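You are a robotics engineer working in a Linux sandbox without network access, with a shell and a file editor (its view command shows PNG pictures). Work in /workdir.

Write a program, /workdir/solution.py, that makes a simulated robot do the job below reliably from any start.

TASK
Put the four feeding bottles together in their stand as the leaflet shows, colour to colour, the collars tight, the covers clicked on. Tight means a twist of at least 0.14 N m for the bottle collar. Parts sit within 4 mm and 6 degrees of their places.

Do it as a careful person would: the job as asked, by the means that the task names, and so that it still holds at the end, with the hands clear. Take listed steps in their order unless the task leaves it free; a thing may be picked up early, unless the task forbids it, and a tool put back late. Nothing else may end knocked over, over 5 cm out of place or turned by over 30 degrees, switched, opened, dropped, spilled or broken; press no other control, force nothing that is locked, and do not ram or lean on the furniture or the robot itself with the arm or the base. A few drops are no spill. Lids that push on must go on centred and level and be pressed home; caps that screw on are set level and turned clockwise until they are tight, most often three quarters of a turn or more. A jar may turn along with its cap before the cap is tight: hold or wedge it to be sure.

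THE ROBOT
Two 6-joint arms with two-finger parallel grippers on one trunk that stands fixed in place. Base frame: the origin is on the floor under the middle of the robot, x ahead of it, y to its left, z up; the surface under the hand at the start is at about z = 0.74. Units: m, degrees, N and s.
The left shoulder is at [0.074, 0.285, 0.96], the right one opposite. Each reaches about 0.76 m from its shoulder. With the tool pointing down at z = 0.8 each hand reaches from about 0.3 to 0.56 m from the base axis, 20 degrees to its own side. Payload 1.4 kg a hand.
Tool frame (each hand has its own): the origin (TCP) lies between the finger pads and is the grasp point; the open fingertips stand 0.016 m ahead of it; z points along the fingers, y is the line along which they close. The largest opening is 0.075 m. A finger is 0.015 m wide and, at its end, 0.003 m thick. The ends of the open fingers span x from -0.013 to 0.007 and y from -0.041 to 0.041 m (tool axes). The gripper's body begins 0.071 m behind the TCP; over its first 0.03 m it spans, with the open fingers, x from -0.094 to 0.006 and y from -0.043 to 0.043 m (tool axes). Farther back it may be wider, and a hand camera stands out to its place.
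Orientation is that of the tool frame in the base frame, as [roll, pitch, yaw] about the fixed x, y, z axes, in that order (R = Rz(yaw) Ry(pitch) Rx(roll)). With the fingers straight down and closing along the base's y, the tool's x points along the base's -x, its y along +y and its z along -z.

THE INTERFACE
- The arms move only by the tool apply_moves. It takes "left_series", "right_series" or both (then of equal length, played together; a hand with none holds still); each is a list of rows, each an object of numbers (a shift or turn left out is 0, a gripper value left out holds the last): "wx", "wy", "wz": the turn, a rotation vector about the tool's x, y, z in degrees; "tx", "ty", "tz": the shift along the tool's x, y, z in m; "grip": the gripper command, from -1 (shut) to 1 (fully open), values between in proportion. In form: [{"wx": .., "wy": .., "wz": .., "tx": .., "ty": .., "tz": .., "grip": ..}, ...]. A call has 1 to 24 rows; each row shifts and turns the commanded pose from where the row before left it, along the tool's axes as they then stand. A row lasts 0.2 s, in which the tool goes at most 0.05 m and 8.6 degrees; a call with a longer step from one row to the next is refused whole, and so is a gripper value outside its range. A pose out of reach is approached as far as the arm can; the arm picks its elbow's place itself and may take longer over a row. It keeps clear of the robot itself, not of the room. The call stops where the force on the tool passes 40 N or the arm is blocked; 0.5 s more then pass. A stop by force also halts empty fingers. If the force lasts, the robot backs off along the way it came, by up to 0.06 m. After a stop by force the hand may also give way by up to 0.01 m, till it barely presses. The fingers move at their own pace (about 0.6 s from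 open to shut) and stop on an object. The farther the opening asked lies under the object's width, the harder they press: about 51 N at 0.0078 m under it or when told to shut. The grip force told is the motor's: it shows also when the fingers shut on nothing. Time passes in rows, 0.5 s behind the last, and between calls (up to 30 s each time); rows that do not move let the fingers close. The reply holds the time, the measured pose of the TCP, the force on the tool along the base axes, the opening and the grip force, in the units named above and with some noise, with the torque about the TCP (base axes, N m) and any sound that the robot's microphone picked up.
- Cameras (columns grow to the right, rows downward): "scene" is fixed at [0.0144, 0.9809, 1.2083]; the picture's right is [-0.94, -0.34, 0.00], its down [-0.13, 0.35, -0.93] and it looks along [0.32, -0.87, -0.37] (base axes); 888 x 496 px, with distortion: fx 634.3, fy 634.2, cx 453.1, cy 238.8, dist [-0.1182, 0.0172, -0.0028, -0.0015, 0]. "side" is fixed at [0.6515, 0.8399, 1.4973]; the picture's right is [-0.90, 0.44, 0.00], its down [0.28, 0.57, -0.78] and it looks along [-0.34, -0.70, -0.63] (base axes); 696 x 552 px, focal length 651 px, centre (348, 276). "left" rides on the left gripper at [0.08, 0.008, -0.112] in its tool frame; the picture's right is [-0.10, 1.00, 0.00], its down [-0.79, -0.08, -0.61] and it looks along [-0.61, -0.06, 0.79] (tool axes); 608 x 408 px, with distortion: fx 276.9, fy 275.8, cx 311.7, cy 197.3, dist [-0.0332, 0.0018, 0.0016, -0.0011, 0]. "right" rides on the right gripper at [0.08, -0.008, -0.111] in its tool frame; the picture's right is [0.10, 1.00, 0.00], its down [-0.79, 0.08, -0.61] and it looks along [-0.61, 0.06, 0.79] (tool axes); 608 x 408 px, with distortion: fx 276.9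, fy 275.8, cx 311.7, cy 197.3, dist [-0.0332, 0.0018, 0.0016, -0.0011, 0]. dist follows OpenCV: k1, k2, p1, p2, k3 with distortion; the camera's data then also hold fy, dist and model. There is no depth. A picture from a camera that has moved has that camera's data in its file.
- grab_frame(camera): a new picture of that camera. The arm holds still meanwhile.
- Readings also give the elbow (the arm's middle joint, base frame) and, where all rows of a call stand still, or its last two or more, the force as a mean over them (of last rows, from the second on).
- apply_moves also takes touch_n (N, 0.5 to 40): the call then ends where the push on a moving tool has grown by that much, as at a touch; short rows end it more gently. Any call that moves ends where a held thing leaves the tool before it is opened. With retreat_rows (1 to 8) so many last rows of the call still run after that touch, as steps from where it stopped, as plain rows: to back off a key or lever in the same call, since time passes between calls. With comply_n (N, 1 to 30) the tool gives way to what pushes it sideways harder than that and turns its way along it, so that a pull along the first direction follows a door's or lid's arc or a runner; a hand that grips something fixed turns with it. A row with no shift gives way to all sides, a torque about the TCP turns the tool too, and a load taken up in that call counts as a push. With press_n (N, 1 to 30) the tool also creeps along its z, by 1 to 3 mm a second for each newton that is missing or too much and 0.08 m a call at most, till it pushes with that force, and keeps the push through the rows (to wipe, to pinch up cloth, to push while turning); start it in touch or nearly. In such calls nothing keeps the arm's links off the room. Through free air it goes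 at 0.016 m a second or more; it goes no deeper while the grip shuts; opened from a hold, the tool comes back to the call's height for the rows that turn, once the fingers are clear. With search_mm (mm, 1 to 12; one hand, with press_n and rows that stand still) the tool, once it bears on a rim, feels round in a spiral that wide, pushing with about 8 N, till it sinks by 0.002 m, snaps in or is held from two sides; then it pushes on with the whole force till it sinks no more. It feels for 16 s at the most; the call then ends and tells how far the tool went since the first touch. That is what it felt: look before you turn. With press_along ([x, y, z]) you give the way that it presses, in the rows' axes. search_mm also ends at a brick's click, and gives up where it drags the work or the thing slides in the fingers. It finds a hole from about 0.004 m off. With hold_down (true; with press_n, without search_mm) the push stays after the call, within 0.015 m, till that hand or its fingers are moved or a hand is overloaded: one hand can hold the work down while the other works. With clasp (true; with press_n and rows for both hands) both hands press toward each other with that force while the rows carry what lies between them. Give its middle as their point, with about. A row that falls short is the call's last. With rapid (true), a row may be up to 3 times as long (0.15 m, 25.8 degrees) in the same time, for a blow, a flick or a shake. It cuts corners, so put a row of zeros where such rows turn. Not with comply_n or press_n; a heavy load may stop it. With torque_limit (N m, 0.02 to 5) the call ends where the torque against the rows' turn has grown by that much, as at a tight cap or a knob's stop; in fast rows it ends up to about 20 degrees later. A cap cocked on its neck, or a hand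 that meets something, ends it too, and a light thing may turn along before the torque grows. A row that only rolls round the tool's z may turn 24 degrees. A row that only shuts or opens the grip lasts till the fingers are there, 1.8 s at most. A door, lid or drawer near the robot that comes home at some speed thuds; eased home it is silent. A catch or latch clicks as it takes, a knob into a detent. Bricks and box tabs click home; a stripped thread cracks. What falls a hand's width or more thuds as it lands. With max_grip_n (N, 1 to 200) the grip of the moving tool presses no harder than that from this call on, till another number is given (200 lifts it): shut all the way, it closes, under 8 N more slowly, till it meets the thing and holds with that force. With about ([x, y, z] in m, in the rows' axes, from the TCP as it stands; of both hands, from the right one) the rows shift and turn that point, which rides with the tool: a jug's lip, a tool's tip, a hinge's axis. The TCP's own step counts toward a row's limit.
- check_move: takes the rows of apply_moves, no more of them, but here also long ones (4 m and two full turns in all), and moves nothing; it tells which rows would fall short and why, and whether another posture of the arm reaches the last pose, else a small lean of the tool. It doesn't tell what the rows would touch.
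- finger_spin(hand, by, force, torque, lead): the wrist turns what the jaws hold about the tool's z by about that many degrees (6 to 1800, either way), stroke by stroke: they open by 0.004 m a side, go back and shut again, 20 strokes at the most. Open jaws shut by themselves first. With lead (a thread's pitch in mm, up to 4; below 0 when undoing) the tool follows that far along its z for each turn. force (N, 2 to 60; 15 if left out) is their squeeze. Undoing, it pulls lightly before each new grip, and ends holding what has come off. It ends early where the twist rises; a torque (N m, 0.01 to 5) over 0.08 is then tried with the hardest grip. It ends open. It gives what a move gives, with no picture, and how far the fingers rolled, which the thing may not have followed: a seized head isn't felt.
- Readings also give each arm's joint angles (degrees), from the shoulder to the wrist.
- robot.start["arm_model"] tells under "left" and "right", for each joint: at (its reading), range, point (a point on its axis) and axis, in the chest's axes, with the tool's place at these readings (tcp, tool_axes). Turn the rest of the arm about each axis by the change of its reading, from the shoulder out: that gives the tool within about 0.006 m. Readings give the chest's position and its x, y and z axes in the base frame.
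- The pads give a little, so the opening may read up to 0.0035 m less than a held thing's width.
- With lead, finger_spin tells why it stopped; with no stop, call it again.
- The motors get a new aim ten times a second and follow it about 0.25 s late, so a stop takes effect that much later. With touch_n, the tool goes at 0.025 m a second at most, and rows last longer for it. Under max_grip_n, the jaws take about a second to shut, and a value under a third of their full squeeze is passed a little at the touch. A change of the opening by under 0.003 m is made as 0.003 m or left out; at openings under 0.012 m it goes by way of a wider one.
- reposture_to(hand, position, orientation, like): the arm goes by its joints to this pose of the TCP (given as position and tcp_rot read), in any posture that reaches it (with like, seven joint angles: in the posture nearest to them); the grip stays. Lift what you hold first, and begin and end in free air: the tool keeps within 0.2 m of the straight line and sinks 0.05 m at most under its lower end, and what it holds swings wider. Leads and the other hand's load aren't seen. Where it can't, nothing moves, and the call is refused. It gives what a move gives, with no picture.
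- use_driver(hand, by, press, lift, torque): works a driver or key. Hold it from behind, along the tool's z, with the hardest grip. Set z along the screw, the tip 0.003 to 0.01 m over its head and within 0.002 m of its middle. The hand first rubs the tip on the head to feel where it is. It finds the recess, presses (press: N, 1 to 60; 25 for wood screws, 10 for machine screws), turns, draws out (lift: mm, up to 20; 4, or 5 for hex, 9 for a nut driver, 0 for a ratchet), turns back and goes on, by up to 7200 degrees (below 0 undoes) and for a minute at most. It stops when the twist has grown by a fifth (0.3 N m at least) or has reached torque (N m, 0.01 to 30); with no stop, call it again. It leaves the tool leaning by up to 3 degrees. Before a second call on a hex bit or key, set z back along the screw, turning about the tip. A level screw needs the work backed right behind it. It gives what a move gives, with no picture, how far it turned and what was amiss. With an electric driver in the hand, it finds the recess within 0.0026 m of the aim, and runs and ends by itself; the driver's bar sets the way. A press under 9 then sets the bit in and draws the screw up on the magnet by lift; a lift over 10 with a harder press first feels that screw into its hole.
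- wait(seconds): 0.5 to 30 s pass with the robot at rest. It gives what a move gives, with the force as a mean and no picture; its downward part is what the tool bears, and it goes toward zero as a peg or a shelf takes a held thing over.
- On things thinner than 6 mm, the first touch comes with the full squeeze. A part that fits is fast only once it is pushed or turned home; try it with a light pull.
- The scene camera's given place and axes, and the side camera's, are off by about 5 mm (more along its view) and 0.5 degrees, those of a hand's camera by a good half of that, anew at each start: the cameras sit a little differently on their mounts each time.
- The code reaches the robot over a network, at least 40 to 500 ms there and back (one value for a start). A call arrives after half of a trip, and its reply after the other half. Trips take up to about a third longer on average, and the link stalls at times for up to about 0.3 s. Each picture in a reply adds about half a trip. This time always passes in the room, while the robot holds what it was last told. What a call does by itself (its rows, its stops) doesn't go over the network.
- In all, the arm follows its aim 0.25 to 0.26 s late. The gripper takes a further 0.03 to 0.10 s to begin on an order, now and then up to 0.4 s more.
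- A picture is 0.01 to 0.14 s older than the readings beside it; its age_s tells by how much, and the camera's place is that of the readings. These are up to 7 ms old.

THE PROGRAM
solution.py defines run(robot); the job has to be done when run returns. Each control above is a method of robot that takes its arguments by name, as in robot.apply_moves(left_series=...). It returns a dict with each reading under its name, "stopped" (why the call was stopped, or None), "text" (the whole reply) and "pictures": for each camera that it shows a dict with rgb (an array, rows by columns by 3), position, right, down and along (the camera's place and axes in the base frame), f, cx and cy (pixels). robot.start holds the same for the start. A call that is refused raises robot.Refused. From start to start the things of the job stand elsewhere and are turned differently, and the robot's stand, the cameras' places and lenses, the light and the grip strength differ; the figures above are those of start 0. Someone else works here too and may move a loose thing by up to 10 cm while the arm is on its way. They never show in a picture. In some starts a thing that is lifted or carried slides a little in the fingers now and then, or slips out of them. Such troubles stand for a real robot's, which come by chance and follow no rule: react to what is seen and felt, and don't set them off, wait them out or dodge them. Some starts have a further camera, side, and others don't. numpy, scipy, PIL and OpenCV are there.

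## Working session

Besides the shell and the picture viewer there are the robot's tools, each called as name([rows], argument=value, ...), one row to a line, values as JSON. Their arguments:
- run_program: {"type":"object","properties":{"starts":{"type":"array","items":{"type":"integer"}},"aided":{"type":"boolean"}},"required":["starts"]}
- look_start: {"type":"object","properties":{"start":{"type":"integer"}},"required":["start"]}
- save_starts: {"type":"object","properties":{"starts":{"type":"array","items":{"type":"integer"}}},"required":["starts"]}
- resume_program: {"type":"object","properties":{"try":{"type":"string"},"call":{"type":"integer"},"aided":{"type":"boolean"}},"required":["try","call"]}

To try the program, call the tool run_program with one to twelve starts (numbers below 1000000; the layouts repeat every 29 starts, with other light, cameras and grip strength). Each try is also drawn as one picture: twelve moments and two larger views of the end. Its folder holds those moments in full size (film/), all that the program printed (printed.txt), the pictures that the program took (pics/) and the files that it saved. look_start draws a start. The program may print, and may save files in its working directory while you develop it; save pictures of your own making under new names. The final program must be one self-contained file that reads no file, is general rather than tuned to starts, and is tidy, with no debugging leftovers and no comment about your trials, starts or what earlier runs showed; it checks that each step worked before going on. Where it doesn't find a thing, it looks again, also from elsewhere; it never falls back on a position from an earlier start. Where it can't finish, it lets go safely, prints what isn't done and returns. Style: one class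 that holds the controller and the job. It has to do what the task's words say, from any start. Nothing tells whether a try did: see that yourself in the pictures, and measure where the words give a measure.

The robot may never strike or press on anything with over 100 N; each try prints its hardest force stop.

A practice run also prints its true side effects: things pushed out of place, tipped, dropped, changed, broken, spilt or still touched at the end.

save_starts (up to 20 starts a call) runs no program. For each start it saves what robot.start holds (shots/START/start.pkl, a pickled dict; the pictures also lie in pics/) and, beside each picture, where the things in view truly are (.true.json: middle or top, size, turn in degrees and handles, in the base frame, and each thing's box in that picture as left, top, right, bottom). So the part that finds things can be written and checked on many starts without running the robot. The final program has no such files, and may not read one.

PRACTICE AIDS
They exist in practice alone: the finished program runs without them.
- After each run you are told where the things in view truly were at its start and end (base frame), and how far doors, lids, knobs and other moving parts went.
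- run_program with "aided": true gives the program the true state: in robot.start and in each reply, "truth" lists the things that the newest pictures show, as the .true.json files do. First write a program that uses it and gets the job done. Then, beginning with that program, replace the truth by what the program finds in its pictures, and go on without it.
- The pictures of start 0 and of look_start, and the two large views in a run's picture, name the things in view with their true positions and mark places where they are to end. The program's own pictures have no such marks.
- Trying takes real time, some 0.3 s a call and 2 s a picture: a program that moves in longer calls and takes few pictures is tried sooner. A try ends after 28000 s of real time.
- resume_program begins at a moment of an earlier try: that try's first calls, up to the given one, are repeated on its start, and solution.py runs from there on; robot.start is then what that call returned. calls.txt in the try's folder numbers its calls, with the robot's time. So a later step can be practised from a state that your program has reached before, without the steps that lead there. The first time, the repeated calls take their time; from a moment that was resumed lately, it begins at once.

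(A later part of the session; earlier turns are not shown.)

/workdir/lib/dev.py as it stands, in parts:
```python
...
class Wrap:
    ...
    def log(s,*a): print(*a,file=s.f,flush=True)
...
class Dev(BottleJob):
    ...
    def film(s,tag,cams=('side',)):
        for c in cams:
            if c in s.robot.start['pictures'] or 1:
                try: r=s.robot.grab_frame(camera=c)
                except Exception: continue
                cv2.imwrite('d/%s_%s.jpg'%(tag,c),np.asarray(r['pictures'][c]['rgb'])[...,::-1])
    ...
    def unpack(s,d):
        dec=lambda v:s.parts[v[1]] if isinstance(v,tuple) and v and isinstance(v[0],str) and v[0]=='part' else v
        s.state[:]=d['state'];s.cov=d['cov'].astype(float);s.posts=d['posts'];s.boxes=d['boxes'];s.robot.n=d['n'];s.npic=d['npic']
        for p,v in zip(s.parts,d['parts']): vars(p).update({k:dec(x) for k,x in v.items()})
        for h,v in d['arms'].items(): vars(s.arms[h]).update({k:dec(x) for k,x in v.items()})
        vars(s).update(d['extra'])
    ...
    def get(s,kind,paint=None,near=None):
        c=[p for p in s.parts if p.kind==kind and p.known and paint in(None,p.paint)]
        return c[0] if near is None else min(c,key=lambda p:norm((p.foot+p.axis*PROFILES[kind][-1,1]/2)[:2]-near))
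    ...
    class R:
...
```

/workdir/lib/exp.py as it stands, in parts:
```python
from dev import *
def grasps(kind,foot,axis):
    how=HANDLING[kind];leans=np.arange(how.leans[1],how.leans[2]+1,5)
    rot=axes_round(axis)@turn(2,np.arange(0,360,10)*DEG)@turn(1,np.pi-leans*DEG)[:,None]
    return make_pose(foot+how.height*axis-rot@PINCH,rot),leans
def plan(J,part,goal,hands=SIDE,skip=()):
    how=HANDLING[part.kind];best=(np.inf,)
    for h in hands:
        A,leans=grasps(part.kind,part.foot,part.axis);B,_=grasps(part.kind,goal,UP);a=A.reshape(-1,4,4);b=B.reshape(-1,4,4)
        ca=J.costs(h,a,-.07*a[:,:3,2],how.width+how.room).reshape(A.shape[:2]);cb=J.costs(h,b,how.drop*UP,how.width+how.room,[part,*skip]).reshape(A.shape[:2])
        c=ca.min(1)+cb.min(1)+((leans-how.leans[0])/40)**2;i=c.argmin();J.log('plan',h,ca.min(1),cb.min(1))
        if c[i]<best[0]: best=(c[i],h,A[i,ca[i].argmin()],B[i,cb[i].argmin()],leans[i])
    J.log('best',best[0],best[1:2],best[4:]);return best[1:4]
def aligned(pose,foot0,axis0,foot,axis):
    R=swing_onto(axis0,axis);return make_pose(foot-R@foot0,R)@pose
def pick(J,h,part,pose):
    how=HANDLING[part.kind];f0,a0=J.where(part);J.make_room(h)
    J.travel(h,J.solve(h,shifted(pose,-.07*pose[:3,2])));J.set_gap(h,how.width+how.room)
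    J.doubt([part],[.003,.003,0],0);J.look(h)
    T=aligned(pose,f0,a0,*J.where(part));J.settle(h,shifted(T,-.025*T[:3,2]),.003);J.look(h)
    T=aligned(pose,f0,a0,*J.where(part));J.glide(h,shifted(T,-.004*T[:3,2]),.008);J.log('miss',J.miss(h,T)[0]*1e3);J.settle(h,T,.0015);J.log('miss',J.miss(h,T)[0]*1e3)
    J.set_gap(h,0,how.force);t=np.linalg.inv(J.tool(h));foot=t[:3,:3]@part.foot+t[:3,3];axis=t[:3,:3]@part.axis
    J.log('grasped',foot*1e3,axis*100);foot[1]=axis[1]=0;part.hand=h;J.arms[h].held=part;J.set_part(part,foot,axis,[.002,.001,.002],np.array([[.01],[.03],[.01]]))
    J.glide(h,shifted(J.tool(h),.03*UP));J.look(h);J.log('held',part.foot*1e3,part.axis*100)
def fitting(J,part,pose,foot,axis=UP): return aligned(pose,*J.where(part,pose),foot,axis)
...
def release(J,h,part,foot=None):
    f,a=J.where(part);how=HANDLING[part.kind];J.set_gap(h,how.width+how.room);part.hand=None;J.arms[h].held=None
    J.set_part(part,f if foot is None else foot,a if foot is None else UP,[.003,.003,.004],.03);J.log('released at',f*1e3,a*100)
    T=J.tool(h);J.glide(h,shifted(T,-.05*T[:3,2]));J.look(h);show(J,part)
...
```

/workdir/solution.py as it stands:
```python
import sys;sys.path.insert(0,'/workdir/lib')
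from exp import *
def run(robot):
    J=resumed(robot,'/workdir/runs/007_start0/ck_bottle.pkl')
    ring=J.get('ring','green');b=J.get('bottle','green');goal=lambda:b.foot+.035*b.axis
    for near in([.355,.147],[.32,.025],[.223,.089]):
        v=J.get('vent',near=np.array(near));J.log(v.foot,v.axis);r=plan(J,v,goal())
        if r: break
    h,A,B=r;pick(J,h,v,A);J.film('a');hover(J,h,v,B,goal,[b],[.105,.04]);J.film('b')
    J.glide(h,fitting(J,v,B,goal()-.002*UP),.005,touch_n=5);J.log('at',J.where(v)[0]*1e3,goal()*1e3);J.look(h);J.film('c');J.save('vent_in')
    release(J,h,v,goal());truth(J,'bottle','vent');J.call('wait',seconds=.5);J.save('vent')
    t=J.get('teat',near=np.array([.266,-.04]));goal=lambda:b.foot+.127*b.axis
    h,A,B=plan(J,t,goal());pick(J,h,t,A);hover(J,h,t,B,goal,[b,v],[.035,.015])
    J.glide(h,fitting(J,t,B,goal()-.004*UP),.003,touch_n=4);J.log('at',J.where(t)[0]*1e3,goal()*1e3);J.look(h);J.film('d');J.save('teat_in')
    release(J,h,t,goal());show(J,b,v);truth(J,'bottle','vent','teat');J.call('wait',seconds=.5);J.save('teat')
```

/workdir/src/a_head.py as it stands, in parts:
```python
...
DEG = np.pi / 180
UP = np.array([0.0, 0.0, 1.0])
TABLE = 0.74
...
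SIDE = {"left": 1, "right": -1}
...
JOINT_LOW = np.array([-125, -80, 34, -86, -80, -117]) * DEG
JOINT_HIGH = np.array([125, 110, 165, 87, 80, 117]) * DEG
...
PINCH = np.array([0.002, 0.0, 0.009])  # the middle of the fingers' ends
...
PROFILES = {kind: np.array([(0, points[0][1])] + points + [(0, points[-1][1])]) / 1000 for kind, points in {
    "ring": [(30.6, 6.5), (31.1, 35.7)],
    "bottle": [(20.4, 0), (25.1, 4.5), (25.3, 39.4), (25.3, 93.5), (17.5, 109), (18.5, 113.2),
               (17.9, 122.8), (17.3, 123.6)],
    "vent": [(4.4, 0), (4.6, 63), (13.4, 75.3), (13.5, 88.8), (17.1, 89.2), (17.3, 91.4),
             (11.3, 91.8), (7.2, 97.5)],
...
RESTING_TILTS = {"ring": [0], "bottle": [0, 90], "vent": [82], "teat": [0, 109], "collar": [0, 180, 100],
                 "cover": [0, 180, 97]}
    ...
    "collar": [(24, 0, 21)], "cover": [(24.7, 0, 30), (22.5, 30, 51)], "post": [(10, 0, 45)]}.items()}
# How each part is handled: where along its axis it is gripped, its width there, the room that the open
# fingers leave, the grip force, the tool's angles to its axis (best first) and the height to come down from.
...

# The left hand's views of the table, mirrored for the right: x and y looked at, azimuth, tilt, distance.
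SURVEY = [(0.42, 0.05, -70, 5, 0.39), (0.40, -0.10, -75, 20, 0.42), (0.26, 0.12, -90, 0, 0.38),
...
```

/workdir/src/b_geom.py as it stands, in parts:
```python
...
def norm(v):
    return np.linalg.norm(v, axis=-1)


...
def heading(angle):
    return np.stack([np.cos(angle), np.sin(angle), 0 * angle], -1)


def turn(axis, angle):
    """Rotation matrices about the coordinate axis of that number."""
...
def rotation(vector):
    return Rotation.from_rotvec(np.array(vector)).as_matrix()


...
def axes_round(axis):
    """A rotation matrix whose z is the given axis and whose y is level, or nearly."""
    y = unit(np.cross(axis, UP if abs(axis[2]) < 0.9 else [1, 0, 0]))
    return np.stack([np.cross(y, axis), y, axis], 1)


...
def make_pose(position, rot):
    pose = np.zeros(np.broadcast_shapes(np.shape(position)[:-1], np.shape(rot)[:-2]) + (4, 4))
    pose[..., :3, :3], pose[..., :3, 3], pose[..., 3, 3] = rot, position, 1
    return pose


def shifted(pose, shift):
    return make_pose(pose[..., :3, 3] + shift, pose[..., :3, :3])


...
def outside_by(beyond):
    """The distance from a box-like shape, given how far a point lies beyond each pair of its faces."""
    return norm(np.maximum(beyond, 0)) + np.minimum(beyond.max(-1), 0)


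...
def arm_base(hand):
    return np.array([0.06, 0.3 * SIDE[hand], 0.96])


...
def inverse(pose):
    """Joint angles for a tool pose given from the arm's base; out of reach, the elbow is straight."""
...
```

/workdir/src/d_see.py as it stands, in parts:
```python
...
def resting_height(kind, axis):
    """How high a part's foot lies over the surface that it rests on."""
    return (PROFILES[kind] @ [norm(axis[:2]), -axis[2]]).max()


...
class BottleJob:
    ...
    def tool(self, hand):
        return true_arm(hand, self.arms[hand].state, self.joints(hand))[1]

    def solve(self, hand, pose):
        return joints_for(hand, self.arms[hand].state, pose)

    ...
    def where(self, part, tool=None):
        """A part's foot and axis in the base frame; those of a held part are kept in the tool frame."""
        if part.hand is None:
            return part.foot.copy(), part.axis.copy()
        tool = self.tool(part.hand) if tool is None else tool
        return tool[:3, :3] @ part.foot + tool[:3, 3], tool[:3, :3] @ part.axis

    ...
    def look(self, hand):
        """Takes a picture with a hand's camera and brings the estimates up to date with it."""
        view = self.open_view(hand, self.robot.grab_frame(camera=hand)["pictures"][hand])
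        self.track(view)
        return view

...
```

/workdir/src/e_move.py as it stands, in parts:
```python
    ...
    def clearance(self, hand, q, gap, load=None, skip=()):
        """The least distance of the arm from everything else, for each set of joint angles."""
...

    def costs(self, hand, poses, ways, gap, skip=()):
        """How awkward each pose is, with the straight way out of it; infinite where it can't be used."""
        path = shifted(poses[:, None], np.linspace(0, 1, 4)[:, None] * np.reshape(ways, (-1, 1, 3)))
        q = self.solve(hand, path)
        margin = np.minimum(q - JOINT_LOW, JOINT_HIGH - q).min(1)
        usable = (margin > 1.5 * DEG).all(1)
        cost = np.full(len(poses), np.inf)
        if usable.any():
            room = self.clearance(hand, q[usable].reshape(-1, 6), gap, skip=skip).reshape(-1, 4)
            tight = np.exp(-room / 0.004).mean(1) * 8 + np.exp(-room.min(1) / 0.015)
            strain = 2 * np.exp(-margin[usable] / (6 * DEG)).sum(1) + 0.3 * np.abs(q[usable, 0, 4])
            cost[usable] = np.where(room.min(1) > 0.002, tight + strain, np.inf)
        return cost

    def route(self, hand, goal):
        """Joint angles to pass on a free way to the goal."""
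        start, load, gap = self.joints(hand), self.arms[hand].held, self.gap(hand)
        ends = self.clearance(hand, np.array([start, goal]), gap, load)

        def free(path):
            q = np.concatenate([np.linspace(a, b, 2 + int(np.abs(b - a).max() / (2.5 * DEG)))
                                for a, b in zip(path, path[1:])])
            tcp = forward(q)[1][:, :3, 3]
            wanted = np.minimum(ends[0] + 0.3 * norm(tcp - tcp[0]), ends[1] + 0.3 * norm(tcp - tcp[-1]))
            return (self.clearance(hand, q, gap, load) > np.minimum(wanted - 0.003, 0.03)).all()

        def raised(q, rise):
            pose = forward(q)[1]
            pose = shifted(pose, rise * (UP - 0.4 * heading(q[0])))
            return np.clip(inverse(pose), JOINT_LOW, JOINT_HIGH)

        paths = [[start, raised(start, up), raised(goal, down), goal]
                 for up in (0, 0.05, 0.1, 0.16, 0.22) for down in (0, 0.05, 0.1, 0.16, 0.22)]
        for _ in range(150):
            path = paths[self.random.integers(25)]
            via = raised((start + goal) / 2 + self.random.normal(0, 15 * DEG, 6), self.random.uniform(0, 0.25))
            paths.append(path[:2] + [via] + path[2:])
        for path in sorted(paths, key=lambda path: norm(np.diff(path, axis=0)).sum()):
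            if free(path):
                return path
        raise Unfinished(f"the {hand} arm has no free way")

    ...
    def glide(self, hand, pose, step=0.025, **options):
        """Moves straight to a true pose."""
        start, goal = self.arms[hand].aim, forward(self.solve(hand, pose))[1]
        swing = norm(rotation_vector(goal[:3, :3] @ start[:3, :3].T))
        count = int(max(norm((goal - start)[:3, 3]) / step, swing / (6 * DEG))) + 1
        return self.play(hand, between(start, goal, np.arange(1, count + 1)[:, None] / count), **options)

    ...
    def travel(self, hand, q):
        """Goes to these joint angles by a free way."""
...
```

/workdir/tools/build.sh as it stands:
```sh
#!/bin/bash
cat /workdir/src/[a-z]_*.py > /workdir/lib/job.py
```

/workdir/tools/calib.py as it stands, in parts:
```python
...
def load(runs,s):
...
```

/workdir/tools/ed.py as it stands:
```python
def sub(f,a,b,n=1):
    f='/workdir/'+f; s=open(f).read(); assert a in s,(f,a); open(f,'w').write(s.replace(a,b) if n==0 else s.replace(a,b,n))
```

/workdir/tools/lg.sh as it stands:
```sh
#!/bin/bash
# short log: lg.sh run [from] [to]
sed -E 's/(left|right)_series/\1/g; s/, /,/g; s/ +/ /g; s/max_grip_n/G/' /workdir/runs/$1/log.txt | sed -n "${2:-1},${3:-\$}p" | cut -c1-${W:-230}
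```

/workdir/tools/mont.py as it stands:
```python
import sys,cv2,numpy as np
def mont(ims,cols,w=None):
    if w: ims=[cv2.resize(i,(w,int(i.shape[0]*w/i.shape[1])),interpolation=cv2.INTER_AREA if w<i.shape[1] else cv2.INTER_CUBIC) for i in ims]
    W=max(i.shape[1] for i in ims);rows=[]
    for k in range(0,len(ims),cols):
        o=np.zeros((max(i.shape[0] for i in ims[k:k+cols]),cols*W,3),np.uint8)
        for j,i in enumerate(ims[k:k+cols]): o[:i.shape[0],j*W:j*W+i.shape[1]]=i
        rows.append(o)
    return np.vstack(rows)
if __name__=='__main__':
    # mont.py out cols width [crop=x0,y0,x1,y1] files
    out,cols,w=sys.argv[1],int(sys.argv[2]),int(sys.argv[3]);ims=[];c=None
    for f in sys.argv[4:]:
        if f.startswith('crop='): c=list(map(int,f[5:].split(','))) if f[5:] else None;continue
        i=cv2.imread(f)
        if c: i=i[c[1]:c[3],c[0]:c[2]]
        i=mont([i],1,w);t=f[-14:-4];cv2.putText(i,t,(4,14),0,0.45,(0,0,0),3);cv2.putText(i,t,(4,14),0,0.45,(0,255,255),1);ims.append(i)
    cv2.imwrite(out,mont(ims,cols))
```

resume_program(try="007_start0", call=95, aided=true)

```text
start 0: the program crashed; ended at 123 s after 0 calls; force stops 0; side effects: none; picture: runs/009_start0/film.png
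truly, at the start (base frame, m): bottle stand middle [0.485, 0.007, 0.758], turned 92.0 degrees; feeding bottle middle [0.377, 0.393, 0.802], turned 113.0 degrees; vent tube middle [0.35, 0.144, 0.751], turned 105.0 degrees; latex teat middle [0.261, -0.043, 0.76], turned -26.0 degrees; feeding bottle middle [0.267, 0.358, 0.802], turned 8.0 degrees; vent tube middle [0.261, 0.285, 0.755], turned -76.0 degrees; latex teat middle [0.266, -0.214, 0.76], turned -95.0 degrees; feeding bottle middle [0.33, 0.531, 0.802], turned 142.0 degrees; vent tube middle [0.315, 0.022, 0.751], turned -99.0 degrees; latex teat middle [0.255, -0.343, 0.76], turned -34.0 degrees; feeding bottle middle [0.578, 0.316, 0.802], turned 16.0 degrees; vent tube middle [0.218, 0.085, 0.751], turned -172.0 degrees; latex teat middle [0.429, -0.444, 0.76], turned -121.0 degrees; bottle collar middle [0.461, -0.371, 0.75], turned 150.0 degrees; teat cover middle [0.522, -0.462, 0.765], turned -146.0 degrees; bottle collar middle [0.592, -0.362, 0.75], turned -1.0 degrees
truly, at the end (base frame, m): bottle stand middle [0.485, 0.007, 0.758], turned 92.0 degrees; feeding bottle middle [0.377, 0.393, 0.802], turned 113.0 degrees; vent tube middle [0.35, 0.144, 0.751], turned 105.0 degrees; latex teat middle [0.261, -0.043, 0.76], turned -26.0 degrees; feeding bottle middle [0.267, 0.358, 0.802], turned 8.0 degrees; vent tube middle [0.261, 0.285, 0.755], turned -76.0 degrees; latex teat middle [0.266, -0.214, 0.76], turned -95.0 degrees; feeding bottle middle [0.33, 0.531, 0.802], turned 142.0 degrees; vent tube middle [0.315, 0.022, 0.751], turned -99.0 degrees; latex teat middle [0.255, -0.343, 0.76], turned -34.0 degrees; feeding bottle middle [0.478, 0.141, 0.81], turned -41.0 degrees; vent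 tube middle [0.218, 0.085, 0.751], turned -172.0 degrees; latex teat middle [0.429, -0.444, 0.76], turned -121.0 degrees; bottle collar middle [0.461, -0.371, 0.75], turned 150.0 degrees; teat cover middle [0.522, -0.462, 0.765], turned -146.0 degrees; bottle collar middle [0.592, -0.362, 0.75], turned -1.0 degrees
Traceback (most recent call last):
  File "solution.py", line 9, in run
    h,A,B=r;pick(J,h,v,A);J.film('a');hover(J,h,v,B,goal,[b],[.105,.04]);J.film('b')
    ^^^^^
ValueError: not enough values to unpack (expected 3, got 0)
```

```bash
cd /workdir; tools/lg.sh 009_start0; d=runs/009_start0/d; python3 tools/mont.py v/a.png 4 450 crop=300,0,950,620 $d/0*.jpg crop=100,100,450,430 $d/[bc]_side.jpg
```

```text
[0.31 0.14 0.75] [0.96 0.23 0.13]
plan left [ inf inf inf inf inf inf inf inf inf 1.73 1.65] [1.77 1.77 1.79 1.84 1.92 2.09 2.27 3.21 inf inf inf]
plan right [inf inf inf inf inf inf inf inf inf inf inf] [inf inf inf inf inf inf inf inf inf inf inf]
best inf () ()
[0.37 0.02 0.74] [-0.98 0.15 0.14]
plan left [inf inf inf inf inf inf inf inf inf inf inf] [1.77 1.77 1.79 1.84 1.92 2.09 2.27 3.21 inf inf inf]
plan right [ inf inf inf inf inf 1.85 1.99 2.45 3.22 inf inf] [inf inf inf inf inf inf inf inf inf inf inf]
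best inf () ()
[0.23 0.04 0.74] [-0.13 0.98 0.15]
plan left [inf inf inf inf inf inf inf inf inf inf inf] [1.77 1.77 1.79 1.84 1.92 2.09 2.27 3.21 inf inf inf]
plan right [ inf inf inf inf inf inf inf 2.02 1.4 1.38 1.39] [inf inf inf inf inf inf inf inf inf inf inf]
best inf () ()[ WARN:0@0.006] global loadsave.cpp:275 findDecoder imread_('runs/009_start0/d/0*.jpg'): can't open/read file: check file path/integrity
Traceback (most recent call last):
  File "/workdir/tools/mont.py", line 16, in <module>
    if c: i=i[c[1]:c[3],c[0]:c[2]]
            ~^^^^^^^^^^^^^^^^^^^^^
TypeError: 'NoneType' object is not subscriptable
```

View /workdir/v/a.png

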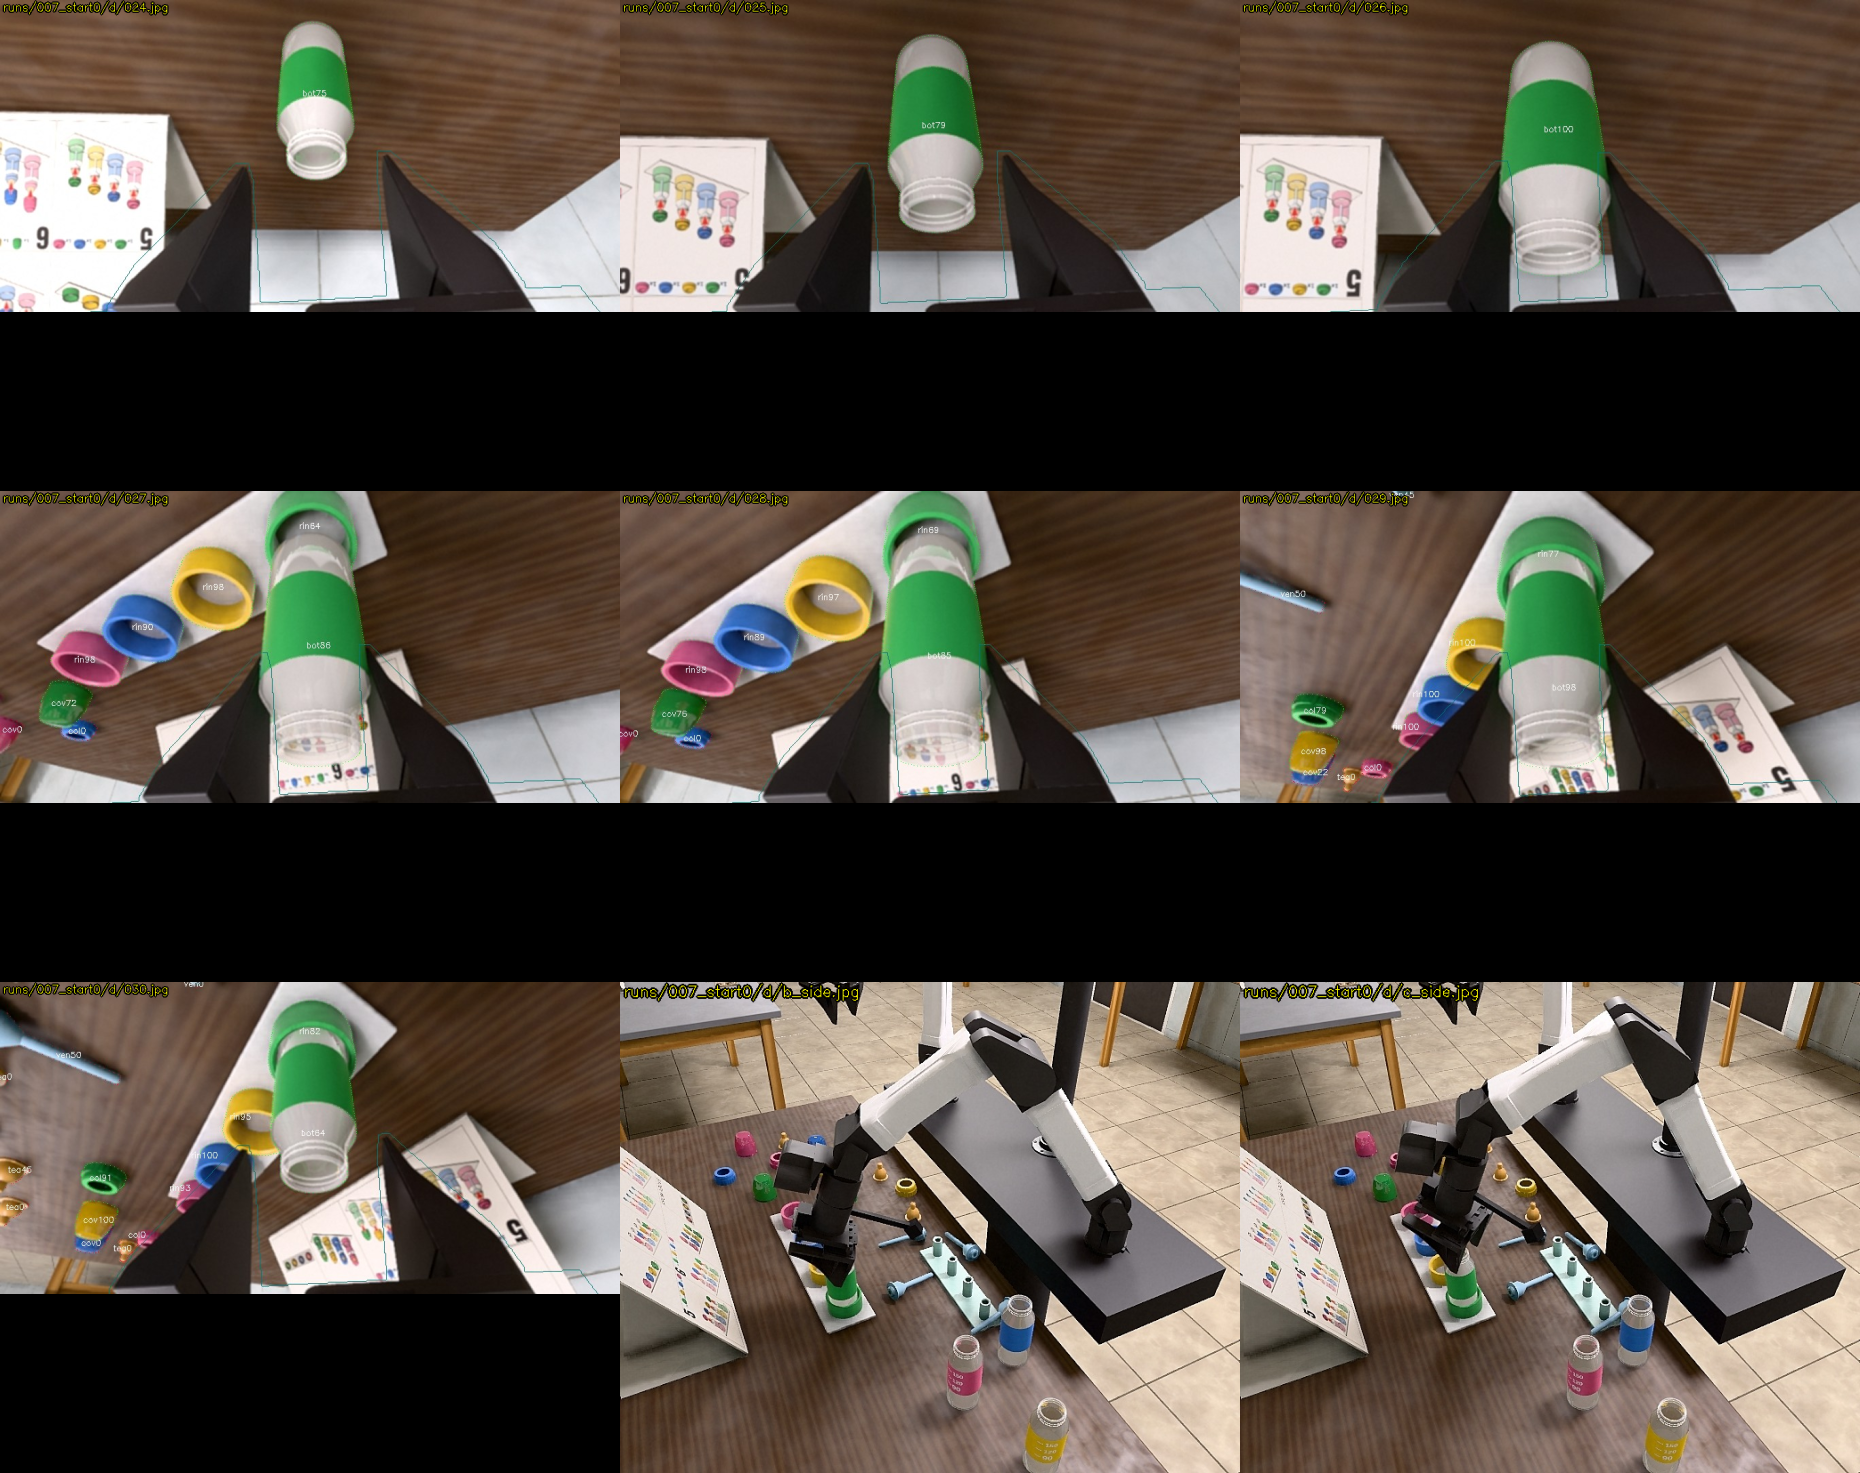

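```bash
cd /workdir; python3 - <<'EOF'
import sys;sys.path[:0]=['/workdir/tools']
from ed import sub
s=open('/workdir/src/a_head.py').read();i=s.index('# How each part is handled');j=s.index('# The left hand')
s=s[:i]+'''# How each part is handled: where along its axis it is gripped, its width there, the opening to come with,
# the grip force, the best angle between its axis and the tool, and the height to come down from.
HANDLING = {
    "bottle": Record(height=0.083, width=0.050, opening=0.068, force=30, lean=15, drop=0.05),
    "vent": Record(height=0.090, width=0.034, opening=0.047, force=20, lean=65, drop=0.105),
    "teat": Record(height=0.012, width=0.028, opening=0.046, force=6, lean=15, drop=0.03),
    "collar": Record(height=0.011, width=0.048, opening=0.064, force=25, lean=10, drop=0.058),
    "cover": Record(height=0.020, width=0.049, opening=0.066, force=20, lean=10, drop=0.05),
}
LEANS = np.arange(-180, 180, 5) * DEG
SPINS = np.arange(0, 360, 10) * DEG
STANDOFF = 0.065

'''+s[j:]
open('/workdir/src/a_head.py','w').write(s)
s=open('/workdir/src/e_move.py').read();i=s.index('    def costs(');j=s.index('    def route(')
s=s[:i]+'''    def costs(self, hand, poses, ways, gap, skip=()):
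        """How awkward each pose is, with the straight way out of it; infinite where it can't be used."""
        cost = np.full(poses.shape[:-2], np.inf)
        rough = inverse(shifted(poses, -arm_base(hand)))
        usable = ((rough > JOINT_LOW - 5 * DEG) & (rough < JOINT_HIGH + 5 * DEG)).all(-1) & (poses[..., 2, 2] < 0.2)
        ways = np.broadcast_to(ways, cost.shape + (3,))[usable]
        path = shifted(poses[usable][:, None], np.array([[0], [0.2], [0.55], [1]]) * ways[:, None])
        if len(path):
            q = self.solve(hand, path)
            margin = np.minimum(q - JOINT_LOW, JOINT_HIGH - q).min(1)
            each = 2 * np.exp(-margin / (6 * DEG)).sum(1) + 0.3 * np.abs(q[:, 0, 4])
            each[margin.min(1) < 1.5 * DEG] = np.inf
            for k, weight in enumerate((1.0, 0.7, 0.7, 0.7)):
                left = np.isfinite(each)
                if left.any():
                    room = self.clearance(hand, q[left, k], gap, skip=skip)
                    each[left] += np.where(room > 0.002, weight * (3 * np.exp(-room / 0.004)
                                                                   + 0.5 * np.exp(-room / 0.015)), np.inf)
            cost[usable] = each
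        return cost

'''+s[j:]
open('/workdir/src/e_move.py','w').write(s)
EOF
cat > src/g_plan.py <<'EOF'

    # ------------------------------------------------------------ planning

    def grasps(self, hand, part, foot, axis, way=None, leans=slice(None)):
        """For each angle between tool and part, the best tool pose that holds it there, and its cost.

        The hand comes along the given way, or else along its fingers.
        """
        how = HANDLING[part.kind]
        rot = axes_round(axis) @ turn(2, SPINS) @ turn(1, np.pi - LEANS)[:, None]
        poses = make_pose(foot + how.height * axis - rot @ PINCH, rot)
        ways = -STANDOFF * rot[leans, :, :, 2] if way is None else way
        cost = np.full(rot.shape[:2], np.inf)
        cost[leans] = self.costs(hand, poses[leans], ways, how.opening, () if foot is part.foot else [part])
        return poses[np.arange(len(LEANS)), cost.argmin(1)], cost.min(1)

    def free_spots(self, part, near):
        """Places on the table, with the part's usual resting axis, the roomiest and nearest first."""
        spots = np.array([[x, y, TABLE + 0.01] for x in np.arange(0.27, 0.66, 0.03)
                          for y in np.arange(-0.54, 0.55, 0.03)])
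        room = np.full(len(spots), 0.12)
        for other in self.parts:
            if other.known and other is not part:
                for share in (0, 1):
                    end = other.foot + share * PROFILES[other.kind][-1, 1] * other.axis
                    size = {"ring": 0.075, "bottle": 0.05}.get(other.kind, 0.025)
                    room = np.minimum(room, norm((spots - end)[:, :2]) - size)
        for pose, half in self.boxes.values():
            room = np.minimum(room, outside_by(np.abs((spots - pose[:3, 3]) @ pose[:3, :3]) - half))
        tilt = RESTING_TILTS[part.kind][0] * DEG
        merit = room - 0.25 * norm((spots - near)[:, :2])
        merit[room < (0.06 if tilt else 0.04)] = -np.inf
        while np.isfinite(merit.max()):
            spot = spots[merit.argmax()] * [1, 1, 0]
            merit[norm((spots - spot)[:, :2]) < 0.05] = -np.inf
            for azimuth in np.arange(-120, 121, 40) * DEG if tilt else [0.0]:
                axis = np.sin(tilt) * heading(azimuth) + np.cos(tilt) * UP
                yield spot + (TABLE + resting_height(part.kind, axis)) * UP - 0.05 * axis * [1, 1, 0], axis

    def plan(self, part, seat):
        """How to bring a part to its seat: cost, hand, pose to pick it in, and a spot to set it down on the way."""
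        how = HANDLING[part.kind]
        awkward = ((LEANS / DEG - how.lean) / 50) ** 2
        awkward = np.minimum(awkward, 0.5 + awkward[::-1])
        picks = {hand: self.grasps(hand, part, part.foot, part.axis) for hand in SIDE}
        fits = {hand: self.grasps(hand, part, seat, UP, how.drop * UP)[1] + awkward for hand in SIDE}
        best = Record(cost=np.inf)
        for hand, (poses, cost) in picks.items():
            total = cost + fits[hand]
            if total.min() < best.cost:
                best = Record(cost=total.min(), hand=hand, pose=poses[total.argmin()], spot=None)
        least = sum(min(cost.min() for cost in costs) for costs in ([pick[1] for pick in picks.values()],
                                                                    fits.values()))
        taker = min(SIDE, key=lambda hand: fits[hand].min())
        giver = min(SIDE, key=lambda hand: picks[hand][1].min())
        near = np.array([0.38, 0.12 * (SIDE[taker] + SIDE[giver]), TABLE])
        for tried, spot in enumerate(self.free_spots(part, near)):
            if best.cost <= least + DETOUR + 3 * RESTING_COST + tried / 20 or not np.isfinite(least):
                break
            onward = min((self.grasps(hand, part, *spot, leans=np.isfinite(cost))[1] + cost).min()
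                         for hand, cost in fits.items())
            for hand, (poses, cost) in picks.items():
                if DETOUR + onward + cost.min() < best.cost:
                    total = DETOUR + onward + cost + self.grasps(hand, part, *spot, leans=np.isfinite(cost))[1]
                    if total.min() < best.cost:
                        best = Record(cost=total.min(), hand=hand, pose=poses[total.argmin()], spot=spot)
        return best
EOF
cat >> src/a_head.py <<'EOF'
DETOUR = 1.5
RESTING_COST = 0.8
EOF
tools/build.sh; python3 - <<'EOF'
import re
s=open('/workdir/lib/exp.py').read();i=s.index('def grasps');j=s.index('def aligned')
s=s[:i]+'''def placing(J,h,part,foot,axis,way):
    T=fitting(J,part,J.tool(h),foot,axis);R=rotation(SPINS[:,None]*axis);P=make_pose(foot-R@foot,R)@T
    c=J.costs(h,P,-STANDOFF*P[:,:3,2] if way is None else way,HANDLING[part.kind].opening,[part]);J.log('placing',c.min());return P[c.argmin()]
def fetch(J,part,goal):
    while 1:
        p=J.plan(part,goal());J.log('PLAN',part.kind,p.cost,p.hand,p.spot,p.pose[:3,2]);h=p.hand;pick(J,h,part,p.pose)
        if p.spot is None: return h,placing(J,h,part,goal(),UP,HANDLING[part.kind].drop*UP)
        T=placing(J,h,part,*p.spot,None);J.travel(h,J.solve(h,shifted(T,.03*UP)));J.look(h);T=fitting(J,part,T,*p.spot)
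        J.glide(h,shifted(T,.008*UP));J.glide(h,shifted(T,-.001*UP),.004,touch_n=6);release(J,h,part)
'''+s[j:]
s=s.replace('how.width+how.room','how.opening').replace('-.07*pose','-STANDOFF*pose').replace("a if foot is None else UP,[.003,.003,.004],.03","a if foot is None else UP,[.003,.003,.004],.06")
open('/workdir/lib/exp.py','w').write(s)
s=open('/workdir/solution.py').read();i=s.index('    for near');j=s.index("J.film('a')")
s=s[:i]+"    v=J.get('vent',near=np.array([.355,.147]));h,B=fetch(J,v,goal);"+s[j:]
s=s.replace("h,A,B=plan(J,t,goal());pick(J,h,t,A)","h,B=fetch(J,t,goal)").replace("b.foot+.035*","b.foot+.0345*")
open('/workdir/solution.py','w').write(s)
EOF
python3 - <<'EOF'
import sys,time;sys.path[:0]=['/workdir/lib','/workdir/tools']
from exp import *
os.chdir('/tmp');st=pickle.load(open('/workdir/shots/0/start.pkl','rb'));J=Dev(Record(start=st));J.unpack(pickle.load(open('/workdir/runs/007_start0/ck_bottle.pkl','rb')));J.reply=pickle.load(open('/workdir/runs/007_start0/d/030.pkl','rb'))['r']
b=J.get('bottle','green')
for p in J.parts:
    if p.kind in('vent','teat') or p.paint=='green' and p.kind in('collar','cover'):
        t=time.time();r=J.plan(p,b.foot+UP*dict(vent=.035,teat=.127,collar=.11,cover=.122)[p.kind]);print(p.kind,p.foot,round(r.cost,1),vars(r).get('hand'),vars(r).get('spot'),round(time.time()-t,1))
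EOF
```

```text
vent [0.37 0.02 0.74] 6.3 left None 0.2
vent [0.31 0.14 0.75] 7.1 left (array([0.53, 0.38, 0.74]), array([ 0.17, -0.98,  0.14])) 0.2
vent [0.23 0.04 0.74] 4.9 left None 0.2
vent [0.31 0.3  0.75] 7.3 left (array([0.53, 0.38, 0.74]), array([ 0.17, -0.98,  0.14])) 0.3
teat [ 0.27 -0.04  0.74] 2.7 left None 0.5
teat [ 0.27 -0.21  0.74] 2.8 left None 0.3
teat [ 0.26 -0.34  0.74] 4.1 left None 0.3
teat [ 0.44 -0.44  0.74] 6.0 right (array([ 0.36, -0.06,  0.74]), array([0., 0., 1.])) 0.6
collar [ 0.37 -0.16  0.74] 2.6 left None 0.4
cover [ 0.53 -0.25  0.74] 4.1 right (array([ 0.36, -0.06,  0.74]), array([0., 0., 1.])) 0.6
```

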